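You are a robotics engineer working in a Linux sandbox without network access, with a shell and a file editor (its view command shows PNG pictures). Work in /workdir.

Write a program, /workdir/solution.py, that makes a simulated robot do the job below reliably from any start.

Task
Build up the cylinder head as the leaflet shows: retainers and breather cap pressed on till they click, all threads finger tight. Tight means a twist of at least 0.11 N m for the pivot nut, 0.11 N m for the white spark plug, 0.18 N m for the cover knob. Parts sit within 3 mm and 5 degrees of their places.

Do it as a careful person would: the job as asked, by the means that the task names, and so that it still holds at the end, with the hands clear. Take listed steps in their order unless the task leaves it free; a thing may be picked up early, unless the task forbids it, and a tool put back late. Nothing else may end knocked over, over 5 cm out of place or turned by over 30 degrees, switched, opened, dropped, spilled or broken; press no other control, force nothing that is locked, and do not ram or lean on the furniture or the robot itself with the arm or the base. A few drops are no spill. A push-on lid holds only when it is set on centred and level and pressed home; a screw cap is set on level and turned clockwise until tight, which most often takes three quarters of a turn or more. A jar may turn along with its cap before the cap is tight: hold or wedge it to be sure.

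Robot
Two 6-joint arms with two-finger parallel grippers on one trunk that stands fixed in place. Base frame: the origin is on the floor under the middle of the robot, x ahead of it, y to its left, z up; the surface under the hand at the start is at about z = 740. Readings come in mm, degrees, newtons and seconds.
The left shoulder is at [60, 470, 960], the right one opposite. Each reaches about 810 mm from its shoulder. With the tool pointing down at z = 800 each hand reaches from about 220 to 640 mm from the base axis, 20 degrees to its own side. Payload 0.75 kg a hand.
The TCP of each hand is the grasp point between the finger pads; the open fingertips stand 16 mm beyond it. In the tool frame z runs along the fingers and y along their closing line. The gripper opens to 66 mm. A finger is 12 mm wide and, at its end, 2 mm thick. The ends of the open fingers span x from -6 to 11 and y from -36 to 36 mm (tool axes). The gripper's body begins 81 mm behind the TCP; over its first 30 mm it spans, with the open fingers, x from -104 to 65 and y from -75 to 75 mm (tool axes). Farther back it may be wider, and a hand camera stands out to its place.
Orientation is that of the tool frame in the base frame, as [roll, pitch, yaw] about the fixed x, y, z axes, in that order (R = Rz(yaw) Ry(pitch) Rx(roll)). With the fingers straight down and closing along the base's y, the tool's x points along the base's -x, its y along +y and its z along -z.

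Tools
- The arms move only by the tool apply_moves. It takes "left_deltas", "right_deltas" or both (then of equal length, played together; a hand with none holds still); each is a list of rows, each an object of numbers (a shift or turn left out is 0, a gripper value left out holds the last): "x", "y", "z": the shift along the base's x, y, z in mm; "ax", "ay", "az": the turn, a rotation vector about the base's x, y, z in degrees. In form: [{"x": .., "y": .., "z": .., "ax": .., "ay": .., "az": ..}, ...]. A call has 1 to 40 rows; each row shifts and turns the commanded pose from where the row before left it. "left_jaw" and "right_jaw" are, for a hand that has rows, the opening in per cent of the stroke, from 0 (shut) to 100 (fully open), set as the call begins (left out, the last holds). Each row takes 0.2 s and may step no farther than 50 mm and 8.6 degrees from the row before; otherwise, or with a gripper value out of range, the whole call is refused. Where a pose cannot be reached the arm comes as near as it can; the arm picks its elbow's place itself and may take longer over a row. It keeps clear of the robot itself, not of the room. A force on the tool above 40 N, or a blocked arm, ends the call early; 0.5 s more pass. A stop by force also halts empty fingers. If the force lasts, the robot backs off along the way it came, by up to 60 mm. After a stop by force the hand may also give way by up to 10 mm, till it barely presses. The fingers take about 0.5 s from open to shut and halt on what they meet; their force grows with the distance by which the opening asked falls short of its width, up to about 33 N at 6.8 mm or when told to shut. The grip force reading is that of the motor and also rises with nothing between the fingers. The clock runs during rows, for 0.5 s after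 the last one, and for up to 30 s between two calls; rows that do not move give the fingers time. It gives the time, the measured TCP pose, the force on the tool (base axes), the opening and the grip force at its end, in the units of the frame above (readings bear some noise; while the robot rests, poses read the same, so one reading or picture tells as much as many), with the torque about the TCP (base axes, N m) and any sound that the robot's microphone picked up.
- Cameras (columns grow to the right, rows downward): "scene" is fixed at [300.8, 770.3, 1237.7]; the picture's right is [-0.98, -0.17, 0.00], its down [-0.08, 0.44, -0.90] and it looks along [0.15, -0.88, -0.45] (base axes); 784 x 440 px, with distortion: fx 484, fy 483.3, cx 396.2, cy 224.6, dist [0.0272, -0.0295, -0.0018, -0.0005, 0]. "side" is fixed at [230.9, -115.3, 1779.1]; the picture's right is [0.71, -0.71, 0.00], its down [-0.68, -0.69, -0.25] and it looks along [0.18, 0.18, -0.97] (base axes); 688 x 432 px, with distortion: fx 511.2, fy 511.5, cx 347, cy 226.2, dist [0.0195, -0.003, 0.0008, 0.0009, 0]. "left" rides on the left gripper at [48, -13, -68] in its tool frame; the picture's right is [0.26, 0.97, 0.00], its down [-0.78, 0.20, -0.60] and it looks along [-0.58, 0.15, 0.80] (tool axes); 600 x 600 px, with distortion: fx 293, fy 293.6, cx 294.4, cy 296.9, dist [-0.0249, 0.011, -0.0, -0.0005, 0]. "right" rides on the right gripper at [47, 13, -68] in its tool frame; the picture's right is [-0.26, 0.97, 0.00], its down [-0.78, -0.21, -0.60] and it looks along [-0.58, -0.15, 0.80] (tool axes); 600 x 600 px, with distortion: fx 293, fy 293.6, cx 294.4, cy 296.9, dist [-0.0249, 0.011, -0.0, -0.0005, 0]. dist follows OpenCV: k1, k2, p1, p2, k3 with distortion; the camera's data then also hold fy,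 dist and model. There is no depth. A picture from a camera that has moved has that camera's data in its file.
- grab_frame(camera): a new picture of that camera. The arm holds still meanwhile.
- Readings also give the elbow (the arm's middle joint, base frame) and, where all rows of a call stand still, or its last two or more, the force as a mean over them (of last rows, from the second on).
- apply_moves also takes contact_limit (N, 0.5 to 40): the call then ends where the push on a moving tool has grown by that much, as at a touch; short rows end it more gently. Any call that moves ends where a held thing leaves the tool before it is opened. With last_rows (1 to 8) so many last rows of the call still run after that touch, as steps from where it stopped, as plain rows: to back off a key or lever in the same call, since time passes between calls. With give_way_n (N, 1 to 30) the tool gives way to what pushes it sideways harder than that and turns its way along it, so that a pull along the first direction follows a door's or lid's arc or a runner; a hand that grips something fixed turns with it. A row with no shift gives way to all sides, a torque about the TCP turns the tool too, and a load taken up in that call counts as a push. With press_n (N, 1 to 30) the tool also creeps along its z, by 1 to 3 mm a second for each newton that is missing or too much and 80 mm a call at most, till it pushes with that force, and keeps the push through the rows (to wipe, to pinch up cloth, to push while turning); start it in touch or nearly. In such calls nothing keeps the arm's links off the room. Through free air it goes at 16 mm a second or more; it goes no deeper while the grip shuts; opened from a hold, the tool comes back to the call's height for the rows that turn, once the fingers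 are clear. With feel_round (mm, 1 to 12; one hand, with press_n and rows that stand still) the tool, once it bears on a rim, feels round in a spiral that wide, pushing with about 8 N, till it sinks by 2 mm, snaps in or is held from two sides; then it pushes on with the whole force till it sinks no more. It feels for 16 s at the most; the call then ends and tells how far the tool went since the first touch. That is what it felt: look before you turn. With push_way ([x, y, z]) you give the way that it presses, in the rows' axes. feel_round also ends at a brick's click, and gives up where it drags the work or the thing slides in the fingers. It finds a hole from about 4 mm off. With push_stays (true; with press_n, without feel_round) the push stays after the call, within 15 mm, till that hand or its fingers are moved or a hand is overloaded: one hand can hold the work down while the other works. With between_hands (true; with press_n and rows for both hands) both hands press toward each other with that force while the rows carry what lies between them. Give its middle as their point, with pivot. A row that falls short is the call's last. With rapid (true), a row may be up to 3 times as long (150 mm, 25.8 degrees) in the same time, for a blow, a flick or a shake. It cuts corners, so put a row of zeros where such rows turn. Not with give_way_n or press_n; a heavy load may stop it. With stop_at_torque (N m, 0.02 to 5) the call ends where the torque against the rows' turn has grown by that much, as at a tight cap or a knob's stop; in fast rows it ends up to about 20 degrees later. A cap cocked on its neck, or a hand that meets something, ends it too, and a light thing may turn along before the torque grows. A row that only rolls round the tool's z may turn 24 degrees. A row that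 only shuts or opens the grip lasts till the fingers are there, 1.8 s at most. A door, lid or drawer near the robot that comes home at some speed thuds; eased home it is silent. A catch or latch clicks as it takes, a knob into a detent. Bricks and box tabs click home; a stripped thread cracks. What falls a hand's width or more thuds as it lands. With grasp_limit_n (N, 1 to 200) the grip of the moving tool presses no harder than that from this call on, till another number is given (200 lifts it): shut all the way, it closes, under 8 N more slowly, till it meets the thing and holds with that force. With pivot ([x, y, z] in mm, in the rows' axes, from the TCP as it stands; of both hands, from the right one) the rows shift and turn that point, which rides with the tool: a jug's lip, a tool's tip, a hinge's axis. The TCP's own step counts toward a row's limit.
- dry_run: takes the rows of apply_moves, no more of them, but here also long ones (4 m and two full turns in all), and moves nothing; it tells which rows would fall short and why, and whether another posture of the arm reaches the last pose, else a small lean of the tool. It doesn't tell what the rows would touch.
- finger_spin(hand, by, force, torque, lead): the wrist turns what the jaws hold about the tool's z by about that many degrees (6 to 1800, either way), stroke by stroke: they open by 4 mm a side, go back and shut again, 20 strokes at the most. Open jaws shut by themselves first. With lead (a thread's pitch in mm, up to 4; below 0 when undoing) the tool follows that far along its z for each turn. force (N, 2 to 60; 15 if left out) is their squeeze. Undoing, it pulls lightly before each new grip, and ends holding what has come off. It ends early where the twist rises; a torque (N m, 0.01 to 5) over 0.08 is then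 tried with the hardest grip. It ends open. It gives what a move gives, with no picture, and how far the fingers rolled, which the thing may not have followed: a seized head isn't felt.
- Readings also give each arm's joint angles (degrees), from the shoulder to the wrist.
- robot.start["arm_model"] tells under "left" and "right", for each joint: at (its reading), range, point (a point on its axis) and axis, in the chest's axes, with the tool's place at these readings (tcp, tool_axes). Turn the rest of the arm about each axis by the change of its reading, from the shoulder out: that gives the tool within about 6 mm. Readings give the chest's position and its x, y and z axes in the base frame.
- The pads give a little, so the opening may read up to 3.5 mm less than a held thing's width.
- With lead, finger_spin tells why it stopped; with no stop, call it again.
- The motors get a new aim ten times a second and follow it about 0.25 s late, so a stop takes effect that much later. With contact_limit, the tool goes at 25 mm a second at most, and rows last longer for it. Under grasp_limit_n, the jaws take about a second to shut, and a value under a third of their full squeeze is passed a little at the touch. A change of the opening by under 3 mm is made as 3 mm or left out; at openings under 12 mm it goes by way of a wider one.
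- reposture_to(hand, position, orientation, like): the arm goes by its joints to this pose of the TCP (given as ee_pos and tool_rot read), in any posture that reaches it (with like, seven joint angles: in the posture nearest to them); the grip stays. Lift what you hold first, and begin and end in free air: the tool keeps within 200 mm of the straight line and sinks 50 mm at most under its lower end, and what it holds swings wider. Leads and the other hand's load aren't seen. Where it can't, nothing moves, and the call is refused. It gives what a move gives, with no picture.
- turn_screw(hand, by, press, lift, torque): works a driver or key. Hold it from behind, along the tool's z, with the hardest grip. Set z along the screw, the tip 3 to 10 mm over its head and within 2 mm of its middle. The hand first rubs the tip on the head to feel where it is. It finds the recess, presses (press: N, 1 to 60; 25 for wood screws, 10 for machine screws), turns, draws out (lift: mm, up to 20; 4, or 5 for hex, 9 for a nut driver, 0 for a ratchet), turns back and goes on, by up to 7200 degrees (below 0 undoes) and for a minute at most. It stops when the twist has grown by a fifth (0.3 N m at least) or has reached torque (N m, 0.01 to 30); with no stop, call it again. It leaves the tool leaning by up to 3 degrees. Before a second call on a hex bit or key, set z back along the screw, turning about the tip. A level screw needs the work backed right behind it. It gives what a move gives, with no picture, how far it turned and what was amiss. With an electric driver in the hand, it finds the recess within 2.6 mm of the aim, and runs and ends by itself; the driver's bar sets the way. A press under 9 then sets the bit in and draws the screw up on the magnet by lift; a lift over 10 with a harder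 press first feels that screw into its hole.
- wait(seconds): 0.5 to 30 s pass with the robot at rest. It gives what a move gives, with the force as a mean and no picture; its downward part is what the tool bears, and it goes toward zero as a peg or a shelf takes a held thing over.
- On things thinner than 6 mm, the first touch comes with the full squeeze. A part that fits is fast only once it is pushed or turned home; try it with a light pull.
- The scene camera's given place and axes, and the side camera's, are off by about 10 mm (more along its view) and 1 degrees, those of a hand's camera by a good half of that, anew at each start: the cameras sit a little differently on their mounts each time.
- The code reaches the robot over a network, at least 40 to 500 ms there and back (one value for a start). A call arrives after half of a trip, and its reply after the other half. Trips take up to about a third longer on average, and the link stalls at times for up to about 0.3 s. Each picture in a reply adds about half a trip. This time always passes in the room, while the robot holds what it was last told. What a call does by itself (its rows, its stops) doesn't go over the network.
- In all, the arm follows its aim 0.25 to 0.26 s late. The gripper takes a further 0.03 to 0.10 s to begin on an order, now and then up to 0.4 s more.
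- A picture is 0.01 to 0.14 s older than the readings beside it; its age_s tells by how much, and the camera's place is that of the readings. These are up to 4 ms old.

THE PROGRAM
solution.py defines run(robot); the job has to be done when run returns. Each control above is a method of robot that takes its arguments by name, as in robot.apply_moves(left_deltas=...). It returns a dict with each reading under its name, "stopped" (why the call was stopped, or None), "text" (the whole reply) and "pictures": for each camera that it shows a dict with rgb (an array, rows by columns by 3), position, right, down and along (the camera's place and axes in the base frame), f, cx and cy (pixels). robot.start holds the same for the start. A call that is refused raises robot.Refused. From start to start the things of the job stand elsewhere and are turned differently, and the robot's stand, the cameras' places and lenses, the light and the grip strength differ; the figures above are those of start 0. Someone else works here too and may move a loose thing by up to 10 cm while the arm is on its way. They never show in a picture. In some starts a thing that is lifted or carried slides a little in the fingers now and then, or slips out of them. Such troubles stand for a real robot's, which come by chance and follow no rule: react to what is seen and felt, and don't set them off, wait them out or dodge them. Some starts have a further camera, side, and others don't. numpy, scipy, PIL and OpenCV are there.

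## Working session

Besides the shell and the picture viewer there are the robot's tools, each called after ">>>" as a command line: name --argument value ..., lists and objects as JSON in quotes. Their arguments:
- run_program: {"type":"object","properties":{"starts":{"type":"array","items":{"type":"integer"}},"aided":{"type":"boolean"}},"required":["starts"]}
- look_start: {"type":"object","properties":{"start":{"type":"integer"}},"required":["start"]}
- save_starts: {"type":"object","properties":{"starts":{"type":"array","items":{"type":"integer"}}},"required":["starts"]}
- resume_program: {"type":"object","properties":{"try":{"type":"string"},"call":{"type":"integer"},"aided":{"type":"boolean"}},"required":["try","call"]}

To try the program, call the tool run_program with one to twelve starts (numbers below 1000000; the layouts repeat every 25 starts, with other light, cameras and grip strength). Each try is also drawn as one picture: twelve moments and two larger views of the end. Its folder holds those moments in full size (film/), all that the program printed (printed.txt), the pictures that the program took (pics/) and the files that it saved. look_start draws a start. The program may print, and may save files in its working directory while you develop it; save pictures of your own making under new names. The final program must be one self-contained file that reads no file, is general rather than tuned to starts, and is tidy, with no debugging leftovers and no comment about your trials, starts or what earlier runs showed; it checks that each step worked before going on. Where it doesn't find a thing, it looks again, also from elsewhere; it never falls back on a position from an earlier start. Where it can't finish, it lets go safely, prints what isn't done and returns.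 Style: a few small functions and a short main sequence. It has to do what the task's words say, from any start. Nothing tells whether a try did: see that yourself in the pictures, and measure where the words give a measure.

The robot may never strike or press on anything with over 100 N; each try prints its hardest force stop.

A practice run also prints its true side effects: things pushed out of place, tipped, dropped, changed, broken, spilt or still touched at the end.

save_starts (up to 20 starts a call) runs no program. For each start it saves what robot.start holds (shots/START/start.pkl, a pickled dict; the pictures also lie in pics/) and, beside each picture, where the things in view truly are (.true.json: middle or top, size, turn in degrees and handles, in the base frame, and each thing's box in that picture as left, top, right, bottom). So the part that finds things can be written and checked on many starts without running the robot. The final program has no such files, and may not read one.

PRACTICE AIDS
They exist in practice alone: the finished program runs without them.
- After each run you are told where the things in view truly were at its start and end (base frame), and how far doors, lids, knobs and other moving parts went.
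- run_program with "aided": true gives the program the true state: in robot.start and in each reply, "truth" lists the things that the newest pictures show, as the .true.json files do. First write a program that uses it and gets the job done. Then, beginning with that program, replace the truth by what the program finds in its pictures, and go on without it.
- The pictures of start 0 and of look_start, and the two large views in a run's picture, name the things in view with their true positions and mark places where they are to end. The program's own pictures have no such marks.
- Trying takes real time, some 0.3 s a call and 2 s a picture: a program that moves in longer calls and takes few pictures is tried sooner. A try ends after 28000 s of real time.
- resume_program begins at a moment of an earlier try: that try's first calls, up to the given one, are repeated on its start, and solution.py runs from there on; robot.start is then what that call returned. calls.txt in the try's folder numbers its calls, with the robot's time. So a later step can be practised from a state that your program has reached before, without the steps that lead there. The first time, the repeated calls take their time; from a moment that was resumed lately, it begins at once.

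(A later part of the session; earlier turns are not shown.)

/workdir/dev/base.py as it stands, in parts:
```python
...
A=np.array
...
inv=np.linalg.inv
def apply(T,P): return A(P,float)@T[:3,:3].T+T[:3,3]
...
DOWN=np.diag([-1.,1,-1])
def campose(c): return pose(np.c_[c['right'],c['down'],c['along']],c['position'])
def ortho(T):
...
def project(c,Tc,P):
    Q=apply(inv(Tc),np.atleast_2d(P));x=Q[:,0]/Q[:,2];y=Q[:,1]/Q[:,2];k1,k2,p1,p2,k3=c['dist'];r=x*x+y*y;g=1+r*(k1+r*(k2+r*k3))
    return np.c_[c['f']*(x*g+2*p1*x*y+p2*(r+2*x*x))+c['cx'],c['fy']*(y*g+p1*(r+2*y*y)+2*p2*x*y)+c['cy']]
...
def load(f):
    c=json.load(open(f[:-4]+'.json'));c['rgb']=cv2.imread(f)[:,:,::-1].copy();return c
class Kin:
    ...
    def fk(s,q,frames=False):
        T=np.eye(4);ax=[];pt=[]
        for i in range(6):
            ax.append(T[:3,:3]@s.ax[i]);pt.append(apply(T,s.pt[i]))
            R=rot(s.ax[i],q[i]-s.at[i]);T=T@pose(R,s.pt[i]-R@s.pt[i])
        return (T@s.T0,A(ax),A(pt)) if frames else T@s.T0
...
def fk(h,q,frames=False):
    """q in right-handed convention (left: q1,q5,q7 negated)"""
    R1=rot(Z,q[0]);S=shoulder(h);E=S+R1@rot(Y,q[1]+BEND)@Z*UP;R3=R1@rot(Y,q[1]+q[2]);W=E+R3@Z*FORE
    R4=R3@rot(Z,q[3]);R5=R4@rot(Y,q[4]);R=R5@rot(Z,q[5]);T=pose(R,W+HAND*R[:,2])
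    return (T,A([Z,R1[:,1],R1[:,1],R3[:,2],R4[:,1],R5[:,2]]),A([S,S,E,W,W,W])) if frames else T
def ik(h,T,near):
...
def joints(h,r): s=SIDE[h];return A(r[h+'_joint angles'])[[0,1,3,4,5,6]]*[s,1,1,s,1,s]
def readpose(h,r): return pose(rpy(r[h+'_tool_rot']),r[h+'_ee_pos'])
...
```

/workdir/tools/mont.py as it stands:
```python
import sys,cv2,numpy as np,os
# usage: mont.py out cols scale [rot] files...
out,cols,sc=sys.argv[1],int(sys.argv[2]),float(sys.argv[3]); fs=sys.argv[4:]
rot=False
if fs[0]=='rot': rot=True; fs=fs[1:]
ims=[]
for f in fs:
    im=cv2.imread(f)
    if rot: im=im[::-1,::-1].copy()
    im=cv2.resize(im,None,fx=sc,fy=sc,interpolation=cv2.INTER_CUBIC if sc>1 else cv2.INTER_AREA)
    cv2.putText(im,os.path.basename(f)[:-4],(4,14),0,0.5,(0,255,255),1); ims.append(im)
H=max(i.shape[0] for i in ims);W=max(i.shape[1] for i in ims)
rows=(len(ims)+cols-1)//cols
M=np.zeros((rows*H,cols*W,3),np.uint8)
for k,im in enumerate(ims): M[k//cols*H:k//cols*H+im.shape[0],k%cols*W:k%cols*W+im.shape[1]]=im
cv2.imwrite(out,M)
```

View /workdir/v/a.png

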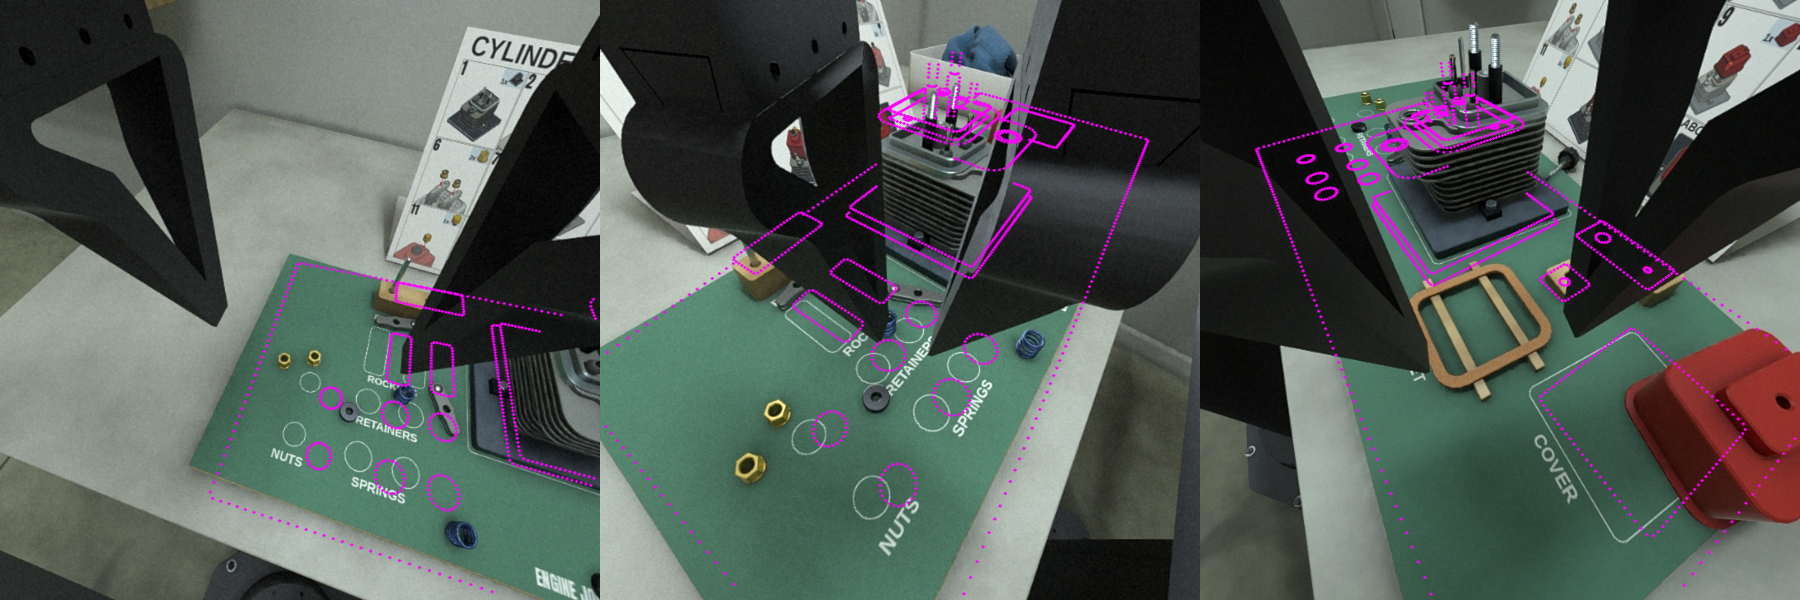

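```bash
cd /workdir; cat tools/steps.py; cat > /tmp/t.py <<'E'
import sys,glob; sys.path.insert(0,'/workdir/dev')
from base import *
for d in sorted(glob.glob('runs/005_*')+glob.glob('runs/004_*')):
  L=pickle.load(open(d+'/log.pkl','rb'))
  for h in('left','right'):
    rows=[];prev=None
    for e in L:
        if e['name']!='apply_moves' or h+'_deltas' not in e['args']: continue
        r=e['reply']
        if r['stopped'] or 'out of reach' in r['text']: break
        q=ik(h,readpose(h,r),joints(h,r));c=ik(h,e['cmd'][h],q)
        if c is None: break
        if prev is not None and abs(q[4])>15:
            T,ax,pt=fk(h,q,True);g=[np.cross(T[:3,3]-100*T[:3,2]-pt[j],-Z)@ax[j]/500 for j in range(6)]
            rows.append((c-q,np.sign(q-prev)*(np.abs(q-prev)>2),g))
        prev=q
    if len(rows)<7: print(d,h,len(rows));continue
    U,S,G=[A(a) for a in zip(*rows)];o=[]
    for j in range(6):
        m=S[:,j]!=0;Mx=np.c_[np.ones(m.sum()),S[m,j],G[m,j]*(j in(1,2,4))]
        if m.sum()<4: o.append('-');continue
        x=np.linalg.lstsq(np.r_[Mx,.05*np.eye(3)],np.r_[U[m,j],0,0,0],rcond=None)[0];o.append(f'{x[0]:5.2f} {x[1]:4.2f} {x[2]:5.2f} ({np.std(Mx@x-U[m,j]):.2f})')
    print(d[9:],h[0],len(rows),' | '.join(o))
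E
python /tmp/t.py
```

```text
import sys,glob; sys.path.insert(0,'/workdir/dev')
from base import *
d=sys.argv[1];L=pickle.load(open(d+'/log.pkl','rb'));h='right';Q=[];C=[];F=[]
for e in L[2:]:
    r=e['last'];q0=joints(h,r);T=readpose(h,r);Q.append(ik(h,T,q0));C.append(ik(h,e['cmd'][h],q0));F.append(r[h+'_force'])
Q=A(Q)-C[0];C=A(C)-C[0];F=A(F)
im=np.full((1000,1400,3),255,np.uint8)
for j in range(5):
    for a,col in((C,(0,0,255)),(Q,(255,0,0))):
        pts=np.c_[np.arange(len(a))*1400/len(a),100+200*j-45*a[:,j]].astype(np.int32);cv2.polylines(im,[pts],False,col,1,cv2.LINE_AA)
    cv2.line(im,(0,100+200*j),(1400,100+200*j),(200,200,200))
cv2.imwrite('v/a.png',im)
start11 l 11 -0.31 -0.08  0.00 (0.11) |  3.12 0.97 -2.35 (0.44) | -2.04 0.78  0.65 (0.86) |  2.04 0.83  0.00 (0.28) |  0.42 0.28 -4.61 (0.46) | -1.64 0.83  0.00 (0.46)
start11 r 37 -0.09 0.08  0.00 (0.34) |  1.49 0.61 -1.74 (0.56) | -0.68 0.59 -0.39 (1.03) | -0.24 0.11  0.00 (0.56) |  0.24 0.30  1.12 (0.83) |  0.07 0.12  0.00 (0.63)
runs/005_start1 left 5
runs/005_start1 right 4
runs/005_start13 left 5
runs/005_start13 right 4
runs/005_start21 left 4
runs/005_start21 right 4
runs/005_start3 left 5
runs/005_start3 right 4
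runs/005_start30 left 5
runs/005_start30 right 4
runs/005_start7 left 5
runs/005_start7 right 4
```

```bash
cd /workdir; cat solution.py; python - <<'E'
import sys; sys.path.insert(0,'/workdir/dev')
from base import *
L=pickle.load(open('runs/007_start11/log.pkl','rb'));h='right'
for e in L[:60]:
    r=e['reply']
    if 'right_ee_pos' not in r: continue
    q=ik(h,readpose(h,r),joints(h,r));c=ik(h,e['cmd'][h],q)
    print(e['n'],r['time_s'],e['name'][:5],len(e['args'].get('right_deltas',[])),c,c-q)
E
```

```text
import sys; sys.path.insert(0,'/workdir/dev')
from base import *
def run(robot):
    b=Bot(robot)
    try: main(b)
    finally: b.save()
def main(b):
    b.go('left',pose(DOWN,[300,330,1000]))
    h='right';T=pose(tool(35,0),[423,-200,950]);b.go(h,T)
    qc=ik(h,T,joints(h,b.last))
    b.call('wait',seconds=2)
    for j in (1,2,0,4,3):
        for d in [.25]*8+[-.25]*16+[.25]*8:
            qc[j]+=d;b.go(h,fk(h,qc))
        b.call('wait',seconds=5)
1 2.4 apply 0 [29.54 -8.64 96.02 -0.03 93.79 29.44] [ 0.04  0.02 -0.02 -0.09  0.05  0.03]
2 4.3 apply 6 [36.64 20.48 83.11  0.   76.41  1.64] [ 0.56 -0.07 -0.59 -0.43 -0.03  0.16]
3 7.0 wait 0 [36.64 20.48 83.11  0.   76.41  1.64] [ 0.53 -0.35 -0.19 -0.43  0.05  0.23]
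4 7.9 apply 1 [36.64 20.73 83.11  0.   76.41  1.64] [ 0.52 -0.11 -0.16 -0.42  0.12  0.22]
5 8.8 apply 1 [36.64 20.98 83.11 -0.   76.41  1.64] [ 0.46  0.14 -0.18 -0.42  0.16  0.16]
6 9.7 apply 1 [36.64 21.23 83.11 -0.   76.41  1.64] [ 0.46  0.15 -0.14 -0.43 -0.05  0.16]
7 10.6 apply 1 [36.64 21.48 83.11 -0.   76.41  1.64] [ 0.43  0.35 -0.21 -0.43  0.27  0.23]
8 11.5 apply 1 [36.64 21.73 83.11  0.   76.41  1.64] [ 0.45  0.41 -0.29 -0.43  0.44  0.25]
9 12.4 apply 1 [36.64 21.98 83.11  0.   76.41  1.64] [ 0.43  0.34 -0.29 -0.45  0.16  0.24]
10 13.3 apply 1 [36.64 22.23 83.11 -0.   76.41  1.64] [ 0.44  0.52 -0.51 -0.45  0.45  0.25]
11 14.2 apply 1 [36.64 22.48 83.11  0.   76.41  1.64] [ 0.43  0.27 -0.6  -0.47  0.14  0.24]
12 15.1 apply 1 [36.64 22.23 83.11 -0.   76.41  1.64] [ 0.44 -0.01 -0.58 -0.46  0.55  0.26]
13 16.0 apply 1 [36.64 21.98 83.11  0.   76.41  1.64] [ 0.39 -0.2  -0.7  -0.47  0.41  0.21]
14 16.9 apply 1 [36.64 21.73 83.11  0.   76.41  1.64] [ 0.41 -0.5  -0.65 -0.47  0.21  0.23]
15 17.8 apply 1 [36.64 21.48 83.11 -0.   76.41  1.64] [ 0.41 -0.77 -0.6  -0.47  0.18  0.23]
16 18.7 apply 1 [36.64 21.23 83.11 -0.   76.41  1.64] [ 0.4  -0.86 -0.71 -0.46  0.44  0.21]
17 19.6 apply 1 [36.64 20.98 83.11 -0.   76.41  1.64] [ 0.39 -1.03 -0.71 -0.47  0.15  0.3 ]
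18 20.5 apply 1 [36.64 20.73 83.11  0.   76.41  1.64] [ 0.37 -1.07 -0.64 -0.46  0.17  0.38]
19 21.4 apply 1 [36.64 20.48 83.11 -0.   76.41  1.64] [ 0.38 -0.98 -0.67 -0.45  0.26  0.38]
20 22.3 apply 1 [36.64 20.23 83.11 -0.   76.41  1.64] [ 0.39 -0.89 -0.63 -0.44  0.18  0.4 ]
21 23.2 apply 1 [36.64 19.98 83.11  0.   76.41  1.64] [ 0.35 -0.82 -0.67 -0.43  0.3   0.36]
22 24.1 apply 1 [36.64 19.73 83.11 -0.   76.41  1.64] [ 0.34 -0.89 -0.75 -0.43  0.3   0.34]
23 25.0 apply 1 [36.64 19.48 83.11  0.   76.41  1.64] [ 0.36 -0.92 -0.68 -0.42  0.41  0.36]
24 25.9 apply 1 [36.64 19.23 83.11  0.   76.41  1.64] [ 0.34 -0.93 -0.65 -0.41  0.24  0.34]
25 26.8 apply 1 [36.64 18.98 83.11  0.   76.41  1.64] [ 0.32 -1.12 -0.6  -0.41  0.22  0.32]
26 27.6 apply 1 [36.64 18.73 83.11  0.   76.41  1.64] [ 0.34 -1.03 -0.64 -0.41  0.13  0.34]
27 28.5 apply 1 [36.64 18.48 83.11 -0.   76.41  1.64] [ 0.33 -0.98 -0.73 -0.4   0.22  0.32]
28 29.4 apply 1 [36.64 18.73 83.11  0.   76.41  1.64] [ 0.33 -0.75 -0.67 -0.4   0.17  0.32]
29 30.3 apply 1 [36.64 18.98 83.11  0.   76.41  1.64] [ 0.31 -0.47 -0.7  -0.39  0.37  0.31]
30 31.2 apply 1 [36.64 19.23 83.11  0.   76.41  1.64] [ 0.32 -0.18 -0.72 -0.39  0.37  0.31]
31 32.1 apply 1 [36.64 19.48 83.11  0.   76.41  1.64] [ 0.31  0.04 -0.68 -0.39  0.45  0.31]
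32 33.0 apply 1 [36.64 19.73 83.11 -0.   76.41  1.64] [ 0.3   0.28 -0.67 -0.39  0.35  0.3 ]
33 33.9 apply 1 [36.64 19.98 83.11  0.   76.41  1.64] [ 0.33  0.34 -0.66 -0.4   0.24  0.33]
34 34.8 apply 1 [36.64 20.23 83.11 -0.   76.41  1.64] [ 0.28  0.34 -0.7  -0.41  0.22  0.27]
35 35.7 apply 1 [36.64 20.48 83.11 -0.   76.41  1.64] [ 0.31  0.48 -0.73 -0.41  0.46  0.31]
36 41.4 wait 0 [36.64 20.48 83.11 -0.   76.41  1.64] [ 0.27  0.11 -0.53 -0.42  0.03  0.27]
37 42.3 apply 1 [36.64 20.48 83.36  0.   76.41  1.64] [ 0.3   0.04 -0.2  -0.42  0.23  0.3 ]
38 43.2 apply 1 [36.64 20.48 83.61 -0.   76.41  1.64] [ 0.31  0.11 -0.24 -0.42  0.24  0.31]
39 44.1 apply 1 [36.64 20.48 83.86 -0.   76.41  1.64] [ 0.31  0.09 -0.16 -0.43  0.13  0.31]
40 45.0 apply 1 [36.64 20.48 84.11 -0.   76.41  1.64] [ 0.29  0.08 -0.14 -0.44  0.17  0.29]
41 45.9 apply 1 [36.64 20.48 84.36  0.   76.41  1.64] [ 0.28  0.1   0.   -0.44  0.26  0.29]
42 46.8 apply 1 [36.64 20.48 84.61  0.   76.41  1.64] [ 0.28  0.11 -0.22 -0.44  0.42  0.29]
43 47.7 apply 1 [36.64 20.48 84.86 -0.   76.41  1.64] [ 0.3   0.12 -0.06 -0.45  0.4   0.31]
44 48.6 apply 1 [36.64 20.48 85.11  0.   76.41  1.64] [ 0.23  0.07 -0.12 -0.36  0.36  0.22]
45 49.5 apply 1 [36.64 20.48 84.86 -0.   76.41  1.64] [ 0.22  0.09 -0.49 -0.36  0.16  0.31]
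46 50.4 apply 1 [36.64 20.48 84.61  0.   76.41  1.64] [ 0.21  0.06 -0.68 -0.36  0.23  0.3 ]
47 51.3 apply 1 [36.64 20.48 84.36  0.   76.41  1.64] [ 0.21  0.06 -0.92 -0.36  0.12  0.3 ]
48 52.2 apply 1 [36.64 20.48 84.11 -0.   76.41  1.64] [ 0.24  0.05 -1.1  -0.35  0.56  0.33]
49 53.1 apply 1 [36.64 20.48 83.86 -0.   76.41  1.64] [ 0.23  0.06 -1.28 -0.35  0.37  0.31]
50 54.0 apply 1 [36.64 20.48 83.61 -0.   76.41  1.64] [ 0.21  0.05 -1.25 -0.35  0.31  0.29]
51 54.9 apply 1 [36.64 20.48 83.36  0.   76.41  1.64] [ 0.25  0.03 -1.18 -0.44  0.21  0.36]
52 55.8 apply 1 [36.64 20.48 83.11 -0.   76.41  1.64] [ 0.23  0.01 -1.16 -0.43  0.26  0.33]
53 56.7 apply 1 [36.64 20.48 82.86 -0.   76.41  1.64] [ 0.23  0.04 -1.2  -0.43  0.32  0.33]
54 57.6 apply 1 [36.64 20.48 82.61  0.   76.41  1.64] [ 0.22  0.07 -1.19 -0.42  0.22  0.32]
55 58.5 apply 1 [36.64 20.48 82.36 -0.   76.41  1.64] [ 0.21  0.01 -0.83 -0.41 -0.02  0.31]
56 59.5 apply 1 [36.64 20.48 82.11  0.   76.41  1.64] [ 0.21  0.02 -1.05 -0.41  0.04  0.31]
57 60.4 apply 1 [36.64 20.48 81.86  0.   76.41  1.64] [ 0.24  0.   -0.9  -0.4  -0.04  0.33]
58 61.3 apply 1 [36.64 20.48 81.61  0.   76.41  1.64] [ 0.24  0.05 -1.12 -0.4   0.09  0.33]
59 62.2 apply 1 [36.64 20.48 81.36  0.   76.41  1.64] [ 0.19  0.01 -1.22 -0.4   0.07  0.28]
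60 63.1 apply 1 [36.64 20.48 81.11 -0.   76.41  1.64] [ 0.22  0.02 -1.05 -0.38  0.13  0.31]
```

```bash
cd /workdir; cat > /tmp/t.py <<'E'
import sys,glob; sys.path.insert(0,'/workdir/dev')
from base import *
import re
fs=sorted(glob.glob('runs/004_start11/pics/*.png'))
print(json.load(open(glob.glob('shots/11/pics/*side.true.json')[0]))['things'][:3])
th={}
for f in glob.glob('shots/11/pics/*.true.json'):
    for t in json.load(open(f))['things']: th[(t['name'],tuple(t['centre']))]=t
ims=[]
for (n,p),t in sorted(th.items()):
    if 'head' in n: continue
    best=[]
    for f in fs:
        if 'left' not in f and 'right' not in f: continue
        c=json.load(open(f[:-4]+'.json'));T=campose(c);Q=apply(inv(T),A([p],float))[0]
        if Q[2]<30: continue
        u,v=project(c,T,[p])[0]
        if 130<u<470 and 60<v<300: best.append((Q[2],f,u,v))
    best.sort()
    if best:
        d,f,u,v=best[0];print(n,f[-13:],int(d));r=int(max(t['size'])*293/d*.6)+25;im=cv2.copyMakeBorder(cv2.imread(f),300,300,300,300,0)
        ims.append(cv2.resize(im[int(v)+300-r:int(v)+300+r,int(u)+300-r:int(u)+300+r][::-1,::-1],(330,330),interpolation=cv2.INTER_CUBIC))
while len(ims)%5: ims.append(0*ims[0])
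cv2.imwrite('v/a.png',np.vstack([np.hstack(ims[i:i+5]) for i in range(0,len(ims),5)]))
E
python /tmp/t.py
```

```text
[{'name': 'valve spring', 'centre': [299.0, -95.0, 761.0], 'size': [20.0, 19.0, 22.0], 'yaw': -171.0, 'tilt': 0, 'foot_top_z': [750.0, 772.0], 'box': [296, 228, 307, 240]}, {'name': 'push rod', 'centre': [485.0, -50.0, 797.0], 'size': [7.0, 7.0, 94.0], 'yaw': -90.0, 'tilt': 0, 'foot_top_z': [750.0, 844.0], 'box': [330, 127, 334, 146]}, {'name': 'rocker arm', 'centre': [372.0, -14.0, 757.0], 'size': [18.0, 60.0, 13.0], 'yaw': 74.0, 'tilt': 0, 'foot_top_z': [750.0, 764.0], 'box': [276, 174, 300, 196]}]
breather cap 064_right.png 119
cork gasket 062_right.png 145
cover knob 071_right.png 136
pivot nut /096_left.png 93
pivot nut /094_left.png 117
push rod /000_left.png 306
push rod /000_left.png 314
rocker arm /096_left.png 125
rocker arm /101_left.png 123
rocker cover 069_right.png 157
spring retainer 085_right.png 126
spring retainer /098_left.png 143
valve spring /103_left.png 113
valve spring 036_right.png 213
white spark plug 038_right.png 230
```

View /workdir/v/a.png

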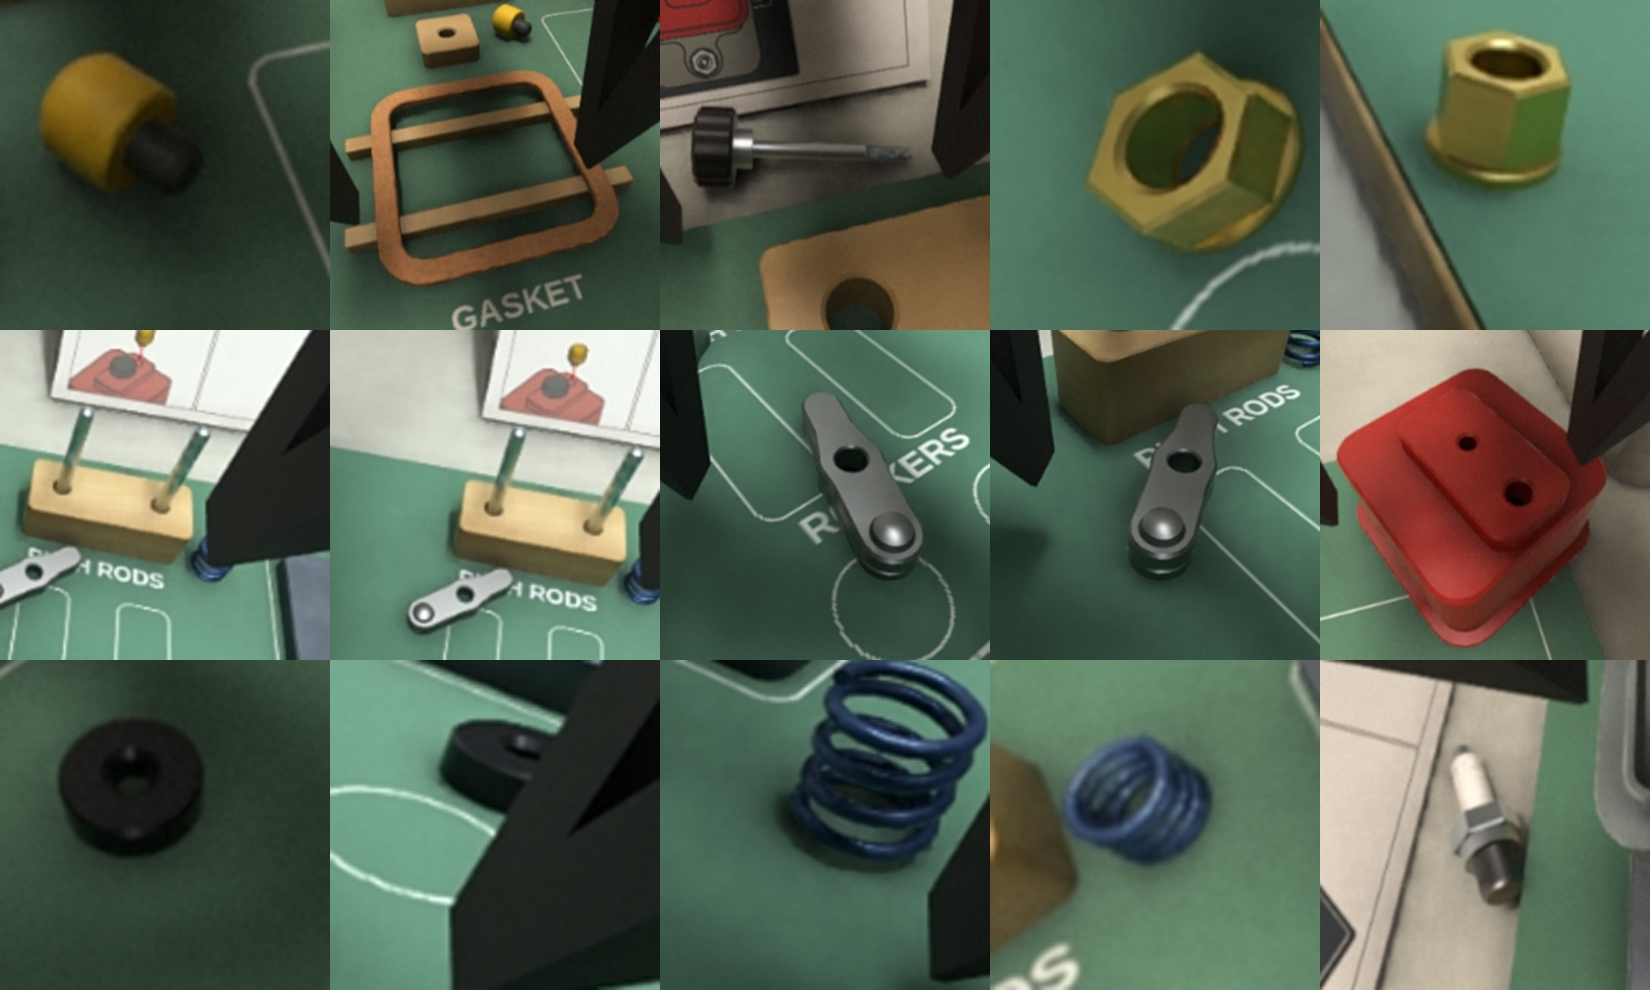

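```bash
mkdir -p /workdir/src; cd /workdir/src; cat > geom.py <<'E'
import itertools
from functools import cached_property

import cv2
import numpy as np
from numpy.linalg import inv, norm
from scipy.spatial import ConvexHull

# ---------------------------------------------------------------- geometry

X, Y, Z = np.eye(3)


def unit(v):
    return np.asarray(v, float) / (norm(v, axis=-1, keepdims=True) + 1e-12)


def turn(degrees):
    """Rotation matrix of a rotation vector."""
    return cv2.Rodrigues(np.radians(np.asarray(degrees, float)))[0]


def turn_vector(rotation):
    return np.degrees(cv2.Rodrigues(np.ascontiguousarray(rotation[:3, :3]))[0].ravel())


def angle(a, b):
    return np.degrees(np.arccos(np.clip(unit(a) @ unit(b), -1, 1)))


def bearing(v):
    return np.degrees(np.arctan2(v[1], v[0]))


def pose(place=(0, 0, 0), rotation=np.eye(3)):
    frame = np.eye(4)
    frame[:3, :3], frame[:3, 3] = rotation, place
    return frame


def nudge(x):
    return pose(x[:3], turn(x[3:6]))


def apply(frame, points):
    return np.asarray(points, float) @ frame[:3, :3].T + frame[:3, 3]


def about(point, degrees):
    """The motion that turns round a point."""
    return pose(point, turn(degrees)) @ pose(-np.asarray(point, float))


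def ring(radius, z, centre=(0, 0), sides=24):
    t = np.arange(sides) * 2 * np.pi / sides
    return np.c_[centre[0] + radius * np.cos(t), centre[1] + radius * np.sin(t), np.full(sides, z)]


def plate(size, radius, z, centre=(0, 0)):
    """Corners of a rectangle with rounded corners."""
    steps = np.linspace(0, 90, 5 if radius else 1)
    t = np.radians(np.concatenate([steps + 90 * k for k in range(4)]))
    corners = np.repeat([(1, 1), (-1, 1), (-1, -1), (1, -1)], len(steps), 0)
    xy = centre + corners * (np.array(size) / 2 - radius) + radius * np.c_[np.cos(t), np.sin(t)]
    return np.c_[xy, np.full(len(t), z)]


def prism(outline, top):
    return np.vstack([outline, outline * (1, 1, 0) + top * Z])


def post(radius, bottom, top, centre=(0, 0), sides=24):
    return prism(ring(radius, bottom, centre, sides), top)


def faces(corners):
    """Bounding planes of the convex hull."""
    return np.unique(ConvexHull(corners).equations.round(5), axis=0)


def depth_outside(solids, points):
    """How far each point is, at the least, from the nearest solid; negative inside."""
    return np.min([(points @ s[:, :3].T + s[:, 3]).max(-1) for s in solids], 0)


def behind(solid, eye, points):
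    """Which points the solid hides from the eye."""
    rate = (points - eye) @ solid[:, :3].T
    t = -(solid[:, :3] @ eye + solid[:, 3]) / np.where(rate == 0, 1e-9, rate)
    enter, leave = np.where(rate < 0, t, 0).max(1), np.where(rate >= 0, t, 9).min(1)
    return (enter < leave) & (enter < 1.0002)


def moved(solids, frame):
    back = inv(frame)
    return [solid @ back for solid in solids]


class Shape:
    """Convex solids with rims and printed lines on them, sampled along their edges."""

    SMOOTH, SHARP, PRINTED = range(3)

    def __init__(self, solids, rims=(), prints=(), step=2.0):
        self.solids = [faces(corners) for corners in solids]
        self.corners = np.vstack(solids)
        self.step, rows = step, []
        for owner, corners in enumerate(solids):
            hull = ConvexHull(corners)
            for i, k in itertools.product(range(len(hull.simplices)), range(3)):
                j = hull.neighbors[i, k]
                n1, n2 = hull.equations[[i, j], :3]
                if i < j and n1 @ n2 < 0.9999:
                    ends = corners[np.delete(hull.simplices[i], k)]
                    rows += self._sample(*ends, n1, n2, n1 @ n2 < 0.8, owner)
        for kind, loops in ((self.SHARP, rims), (self.PRINTED, prints)):
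            for loop in loops:
                up = unit(np.cross(loop[1] - loop[0], loop[2] - loop[1]))
                for a, b in zip(loop, np.roll(loop, -1, 0)):
                    rows += self._sample(a + 0.1 * up, b + 0.1 * up, up, up, kind, -1)
        self.rows = np.array(rows)

    def _sample(self, a, b, n1, n2, kind, owner):
        count = max(1, round(norm(b - a) / self.step))
        return [np.r_[a + (b - a) * (k + 0.5) / count, unit(b - a), n1, n2, kind, owner] for k in range(count)]

    def edges(self, eye):
        """Points, directions and kinds of the edges that show from the eye."""
        rows = self.rows
        f1, f2 = (((eye - rows[:, :3]) * rows[:, k:k + 3]).sum(1) > 0 for k in (6, 9))
        rows = rows[(f1 != f2) | (f1 & (rows[:, 12] != self.SMOOTH))]
        for owner, solid in enumerate(self.solids):
            rows = rows[(rows[:, 13] == owner) | ~behind(solid, eye, rows[:, :3])]
        return rows[:, :3], rows[:, 3:6], rows[:, 12] == self.PRINTED
E
cat > sight.py <<'E'
from geom import *

# ---------------------------------------------------------------- pictures

BINS = 8


class Picture:
    """A camera frame. `blind` holds the solids, in the camera's frame, that block its view."""

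    def __init__(self, data):
        self.rgb = np.ascontiguousarray(data["rgb"])
        self.focal = np.array([data["f"], data.get("fy", data["f"])])
        self.centre = np.array([data["cx"], data["cy"]])
        self.dist = np.array(data.get("dist", np.zeros(5)), float)
        u, _, v = np.linalg.svd(np.c_[data["right"], data["down"], data["along"]])
        self.pose = pose(data["position"], u @ v)
        self.blind = []

    def pixels(self, points):
        """Pixels of points given in the camera's frame."""
        xy = np.clip(points[..., :2] / np.maximum(points[..., 2:], 1), -1.8, 1.8)
        x, y = xy[..., :1], xy[..., 1:]
        k1, k2, p1, p2, k3 = self.dist
        r = x * x + y * y
        skew = np.concatenate([2 * p1 * x * y + p2 * (r + 2 * x * x), p1 * (r + 2 * y * y) + 2 * p2 * x * y], -1)
        return (xy * (1 + r * (k1 + r * (k2 + r * k3))) + skew) * self.focal + self.centre

    def shows(self, points):
        uv = self.pixels(points)
        seen = (points[:, 2] > 15) & (uv > 4).all(1) & (uv < np.array(self.rgb.shape[1::-1]) - 5).all(1)
        for solid in self.blind:
            seen[seen] = ~behind(solid, np.zeros(3), points[seen])
        return seen

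    def outline(self, shape, frame):
        """The visible edges of a shape that stands at `frame` before the camera."""
        points, ways, printed = shape.edges(inv(frame)[:3, 3])
        seen = self.shows(apply(frame, points))
        points, ways = points[seen], ways[seen]
        uv = self.pixels(apply(frame, points))
        along = unit(self.pixels(apply(frame, points + 0.1 * ways)) - uv)
        return points, uv, along, printed[seen]

    @cached_property
    def tone(self):
        return 16 * np.sqrt(cv2.GaussianBlur(self.rgb.astype(np.float32), (0, 0), 0.8) + 4)

    @cached_property
    def chamfer(self):
        """For each direction, the distance from every pixel to the nearest edge that runs that way."""
        smooth = cv2.GaussianBlur(self.tone, (0, 0), 0.7)
        dx, dy = (cv2.Sobel(smooth, cv2.CV_16S, *d) for d in ((1, 0), (0, 1)))
        size = np.hypot(dx, dy)
        low = max(14.0, 3 * float(np.median(size.max(2))))
        edge = cv2.Canny(dx, dy, low, 1.5 * low, L2gradient=True) > 0
        slope = np.take_along_axis(np.arctan2(dx, -dy), size.argmax(2)[..., None], 2)[..., 0] * BINS / np.pi
        off = [np.abs((slope - k + BINS / 2) % BINS - BINS / 2) for k in range(BINS)]
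        return np.array([cv2.distanceTransform(np.uint8(~edge | (o > 0.9)), cv2.DIST_L2, 3) for o in off])

    def misfit(self, uv, along):
        """Distance from each pixel to an edge of the given direction."""
        way = np.rint(np.arctan2(along[:, 1], along[:, 0]) * BINS / np.pi).astype(int) % BINS
        u, v = (np.clip(np.rint(uv[..., k]).astype(int), 0, self.rgb.shape[1 - k] - 1) for k in (0, 1))
        return self.chamfer[way, v, u]

    def crossings(self, uv, along, printed, window):
        """Offsets and strengths of the four clearest edges on a line across each point."""
        s = np.arange(-window - 3, window + 3.1, 0.5)
        line = uv[:, None] + s[:, None] * (along @ [[0, -1], [1, 0]])[:, None]
        tone = sum(sample(self.tone, line + k * along[:, None]) for k in (-1, 0, 1)) / 3
        step = norm(tone[:, 8:-4] - tone[:, 4:-8], axis=2) / 3.4
        white = cv2.GaussianBlur(tone[..., 0] + tone[..., 2], (7, 1), 1.2)
        left, mid, right = white[:, :-12], white[:, 6:-6], white[:, 12:]
        ridge = np.where(mid - np.maximum(left, right) > 4, (2 * mid - left - right) / 8, 0)
        r = np.where(printed[:, None], ridge, step)
        peaks = np.where((r[:, 1:-1] > r[:, :-2]) & (r[:, 1:-1] >= r[:, 2:]) & (r[:, 1:-1] > 2), r[:, 1:-1], 0)
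        i = np.argsort(-peaks, 1)[:, :4]
        a, b, c = (np.take_along_axis(r, i + k, 1) for k in range(3))
        shift = np.clip((a - c) / (2 * np.minimum(a - 2 * b + c, -1e-6)), -0.5, 0.5)
        return s[i + 7] + shift / 2, np.minimum(np.take_along_axis(peaks, i, 1) / 12, 1)


def sample(image, uv):
    return cv2.remap(image, np.float32(uv), None, cv2.INTER_LINEAR, borderMode=cv2.BORDER_REPLICATE)


def linearise(views, place, x):
    """For each view the visible edge points, and how they move in the picture with x."""
    frames = [place(x + 1e-3 * e) for e in np.eye(len(x))]
    for k, ((picture, shape), frame) in enumerate(zip(views, place(x))):
        points, uv, along, printed = picture.outline(shape, frame)
        if len(points):
            rate = np.stack([picture.pixels(apply(f[k], points)) - uv for f in frames], -1) / 1e-3
            yield picture, uv, along, printed, rate


def search(views, place, x, scales):
    """Annealed random search for the x that lays the shapes' edges on the pictures' edges."""
    rng, cloud = np.random.default_rng(0), None
    found = list(linearise(views, place, x))
    for scale in scales:
        if cloud is None:
            cloud = rng.normal(size=(6000, len(x)))
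        else:
            cloud = cloud[rng.integers(len(cloud), size=(3, 2000))]
            cloud = cloud[0] + (cloud[1] - cloud[2]) * rng.uniform(0, 0.7, (2000, 1)) ** 2
        cost = (cloud ** 2).sum(1) / 400
        for picture, uv, along, _, rate in found:
            few = slice(None, None, 1 + len(uv) // 250)
            guess = uv[few] + np.einsum("pij,nj->npi", rate[few], cloud - x)
            cost += np.minimum(picture.misfit(guess, along[few]) / scale, 1).mean(1) / len(found)
        cloud = cloud[np.argsort(cost)[:120]]
    return cloud[0]


def fit(views, place, x, windows):
    """Fit x, which is standard normal beforehand, so that each (picture, shape) agrees at place(x).

    Returns x, its information matrix and the share of the edges that were found.
    """
    information, share = np.eye(len(x)), 0
    for window in windows:
        sigma, rows = max(0.7, 0.3 * window), []
        for picture, uv, along, printed, rate in linearise(views, place, x):
            across = np.einsum("pi,pij->pj", along @ [[0, -1], [1, 0]], rate)
            rows.append((across, *picture.crossings(uv, along, printed, window)))
        if not rows:
            break
        rate, offset, strength = (np.vstack(column) for column in zip(*rows))
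        step = np.zeros(len(x))
        for _ in range(8):
            error = offset - (rate @ step)[:, None]
            weight = strength * np.exp(-0.5 * (error / sigma) ** 2)
            weight /= weight.sum(1, keepdims=True) + 0.1
            gain = rate.T / (2 * sigma) ** 2
            information = gain * weight.sum(1) @ rate + np.eye(len(x))
            step += np.linalg.solve(information, gain @ (weight * error).sum(1) - x - step)
        x, share = x + step, (weight.sum(1) > 0.4).mean()
    return x, information, share
E
cat > world.py <<'E'
from sight import *

# ---------------------------------------------------------------- the work
# Work frame: the origin is on the board under the middle of the head, x points to the leaflet.

BOARD_SIZE, BOARD_MIDDLE, BOARD_THICK = (309, 721), (-30.1, 0), 10
TABLE_HEIGHT = 740
SIDES = (20, -20)


def fixtures():
    """The board with its print, the holders and the bare head."""
    solids = [prism(plate(BOARD_SIZE, 0, -BOARD_THICK, BOARD_MIDDLE), 0),
              prism(plate((32.6, 82.6), 4, 0, (80.3, 175.5)), 29.5),
              prism(plate((39.7, 90.9), 4, 0, (82.5, -176.3)), 21),
              prism(plate((34.4, 34.4), 4, 0, (18.2, -165.6)), 11.3),
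              prism(plate((159.5, 163.5), 5, 0), 11),
              prism(plate((141.6, 100.4), 18.5, 88), 90),
              prism(plate((98, 94), 18.5, 90, (18, 0)), 98),
              post(7.4, 98, 118, (18, 0))]
    for y in SIDES:
        solids += [post(5.5, 98, 128, (18, y)), post(3.8, 128, 147, (18, y)), post(2.6, 104, 127, (-4, y))]
    rims = [ring(11.6, 98, (-54.2, 0)), ring(7.9, 98, (-54.2, 0)), plate((77.2, 71.5), 7.4, 104, (18, 0)),
            ring(7.2, 21, (82.5, -150.6)), ring(3.1, 21, (82.5, -205.8)), ring(4.7, 11.3, (18.2, -165.6))]
    prints = [ring(13.9, 0, (x, y)) for x in (-125, -65) for y in (150, 200)]
    prints += [ring(11.8, 0, (x, 270.1)) for x in (-124.7, -65)]
    prints += [plate((66.8, 25.3), 5, 0, (3.5, y)) for y in (150, 200)]
    prints += [plate((167.2, 172.2), 5, 0), plate((107.2, 104.2), 5, 0, (-15.2, -285.7))]
    return Shape(solids, rims, prints, step=4)
E
cd /workdir; python - <<'E'
import sys; sys.path.insert(0,'src')
from world import *
import time
t=time.time();s=fixtures();print(len(s.rows),time.time()-t);t=time.time();print(len(s.edges(np.array([-100,50,250.]))[0]),time.time()-t)
E
python tools/mont.py v/a.png 2 1.0 rot $(ls runs/006_start11/pics/*.png | grep -v 000_ | head -6)
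```

```text
4668 0.11931252479553223
1883 0.01103520393371582
```

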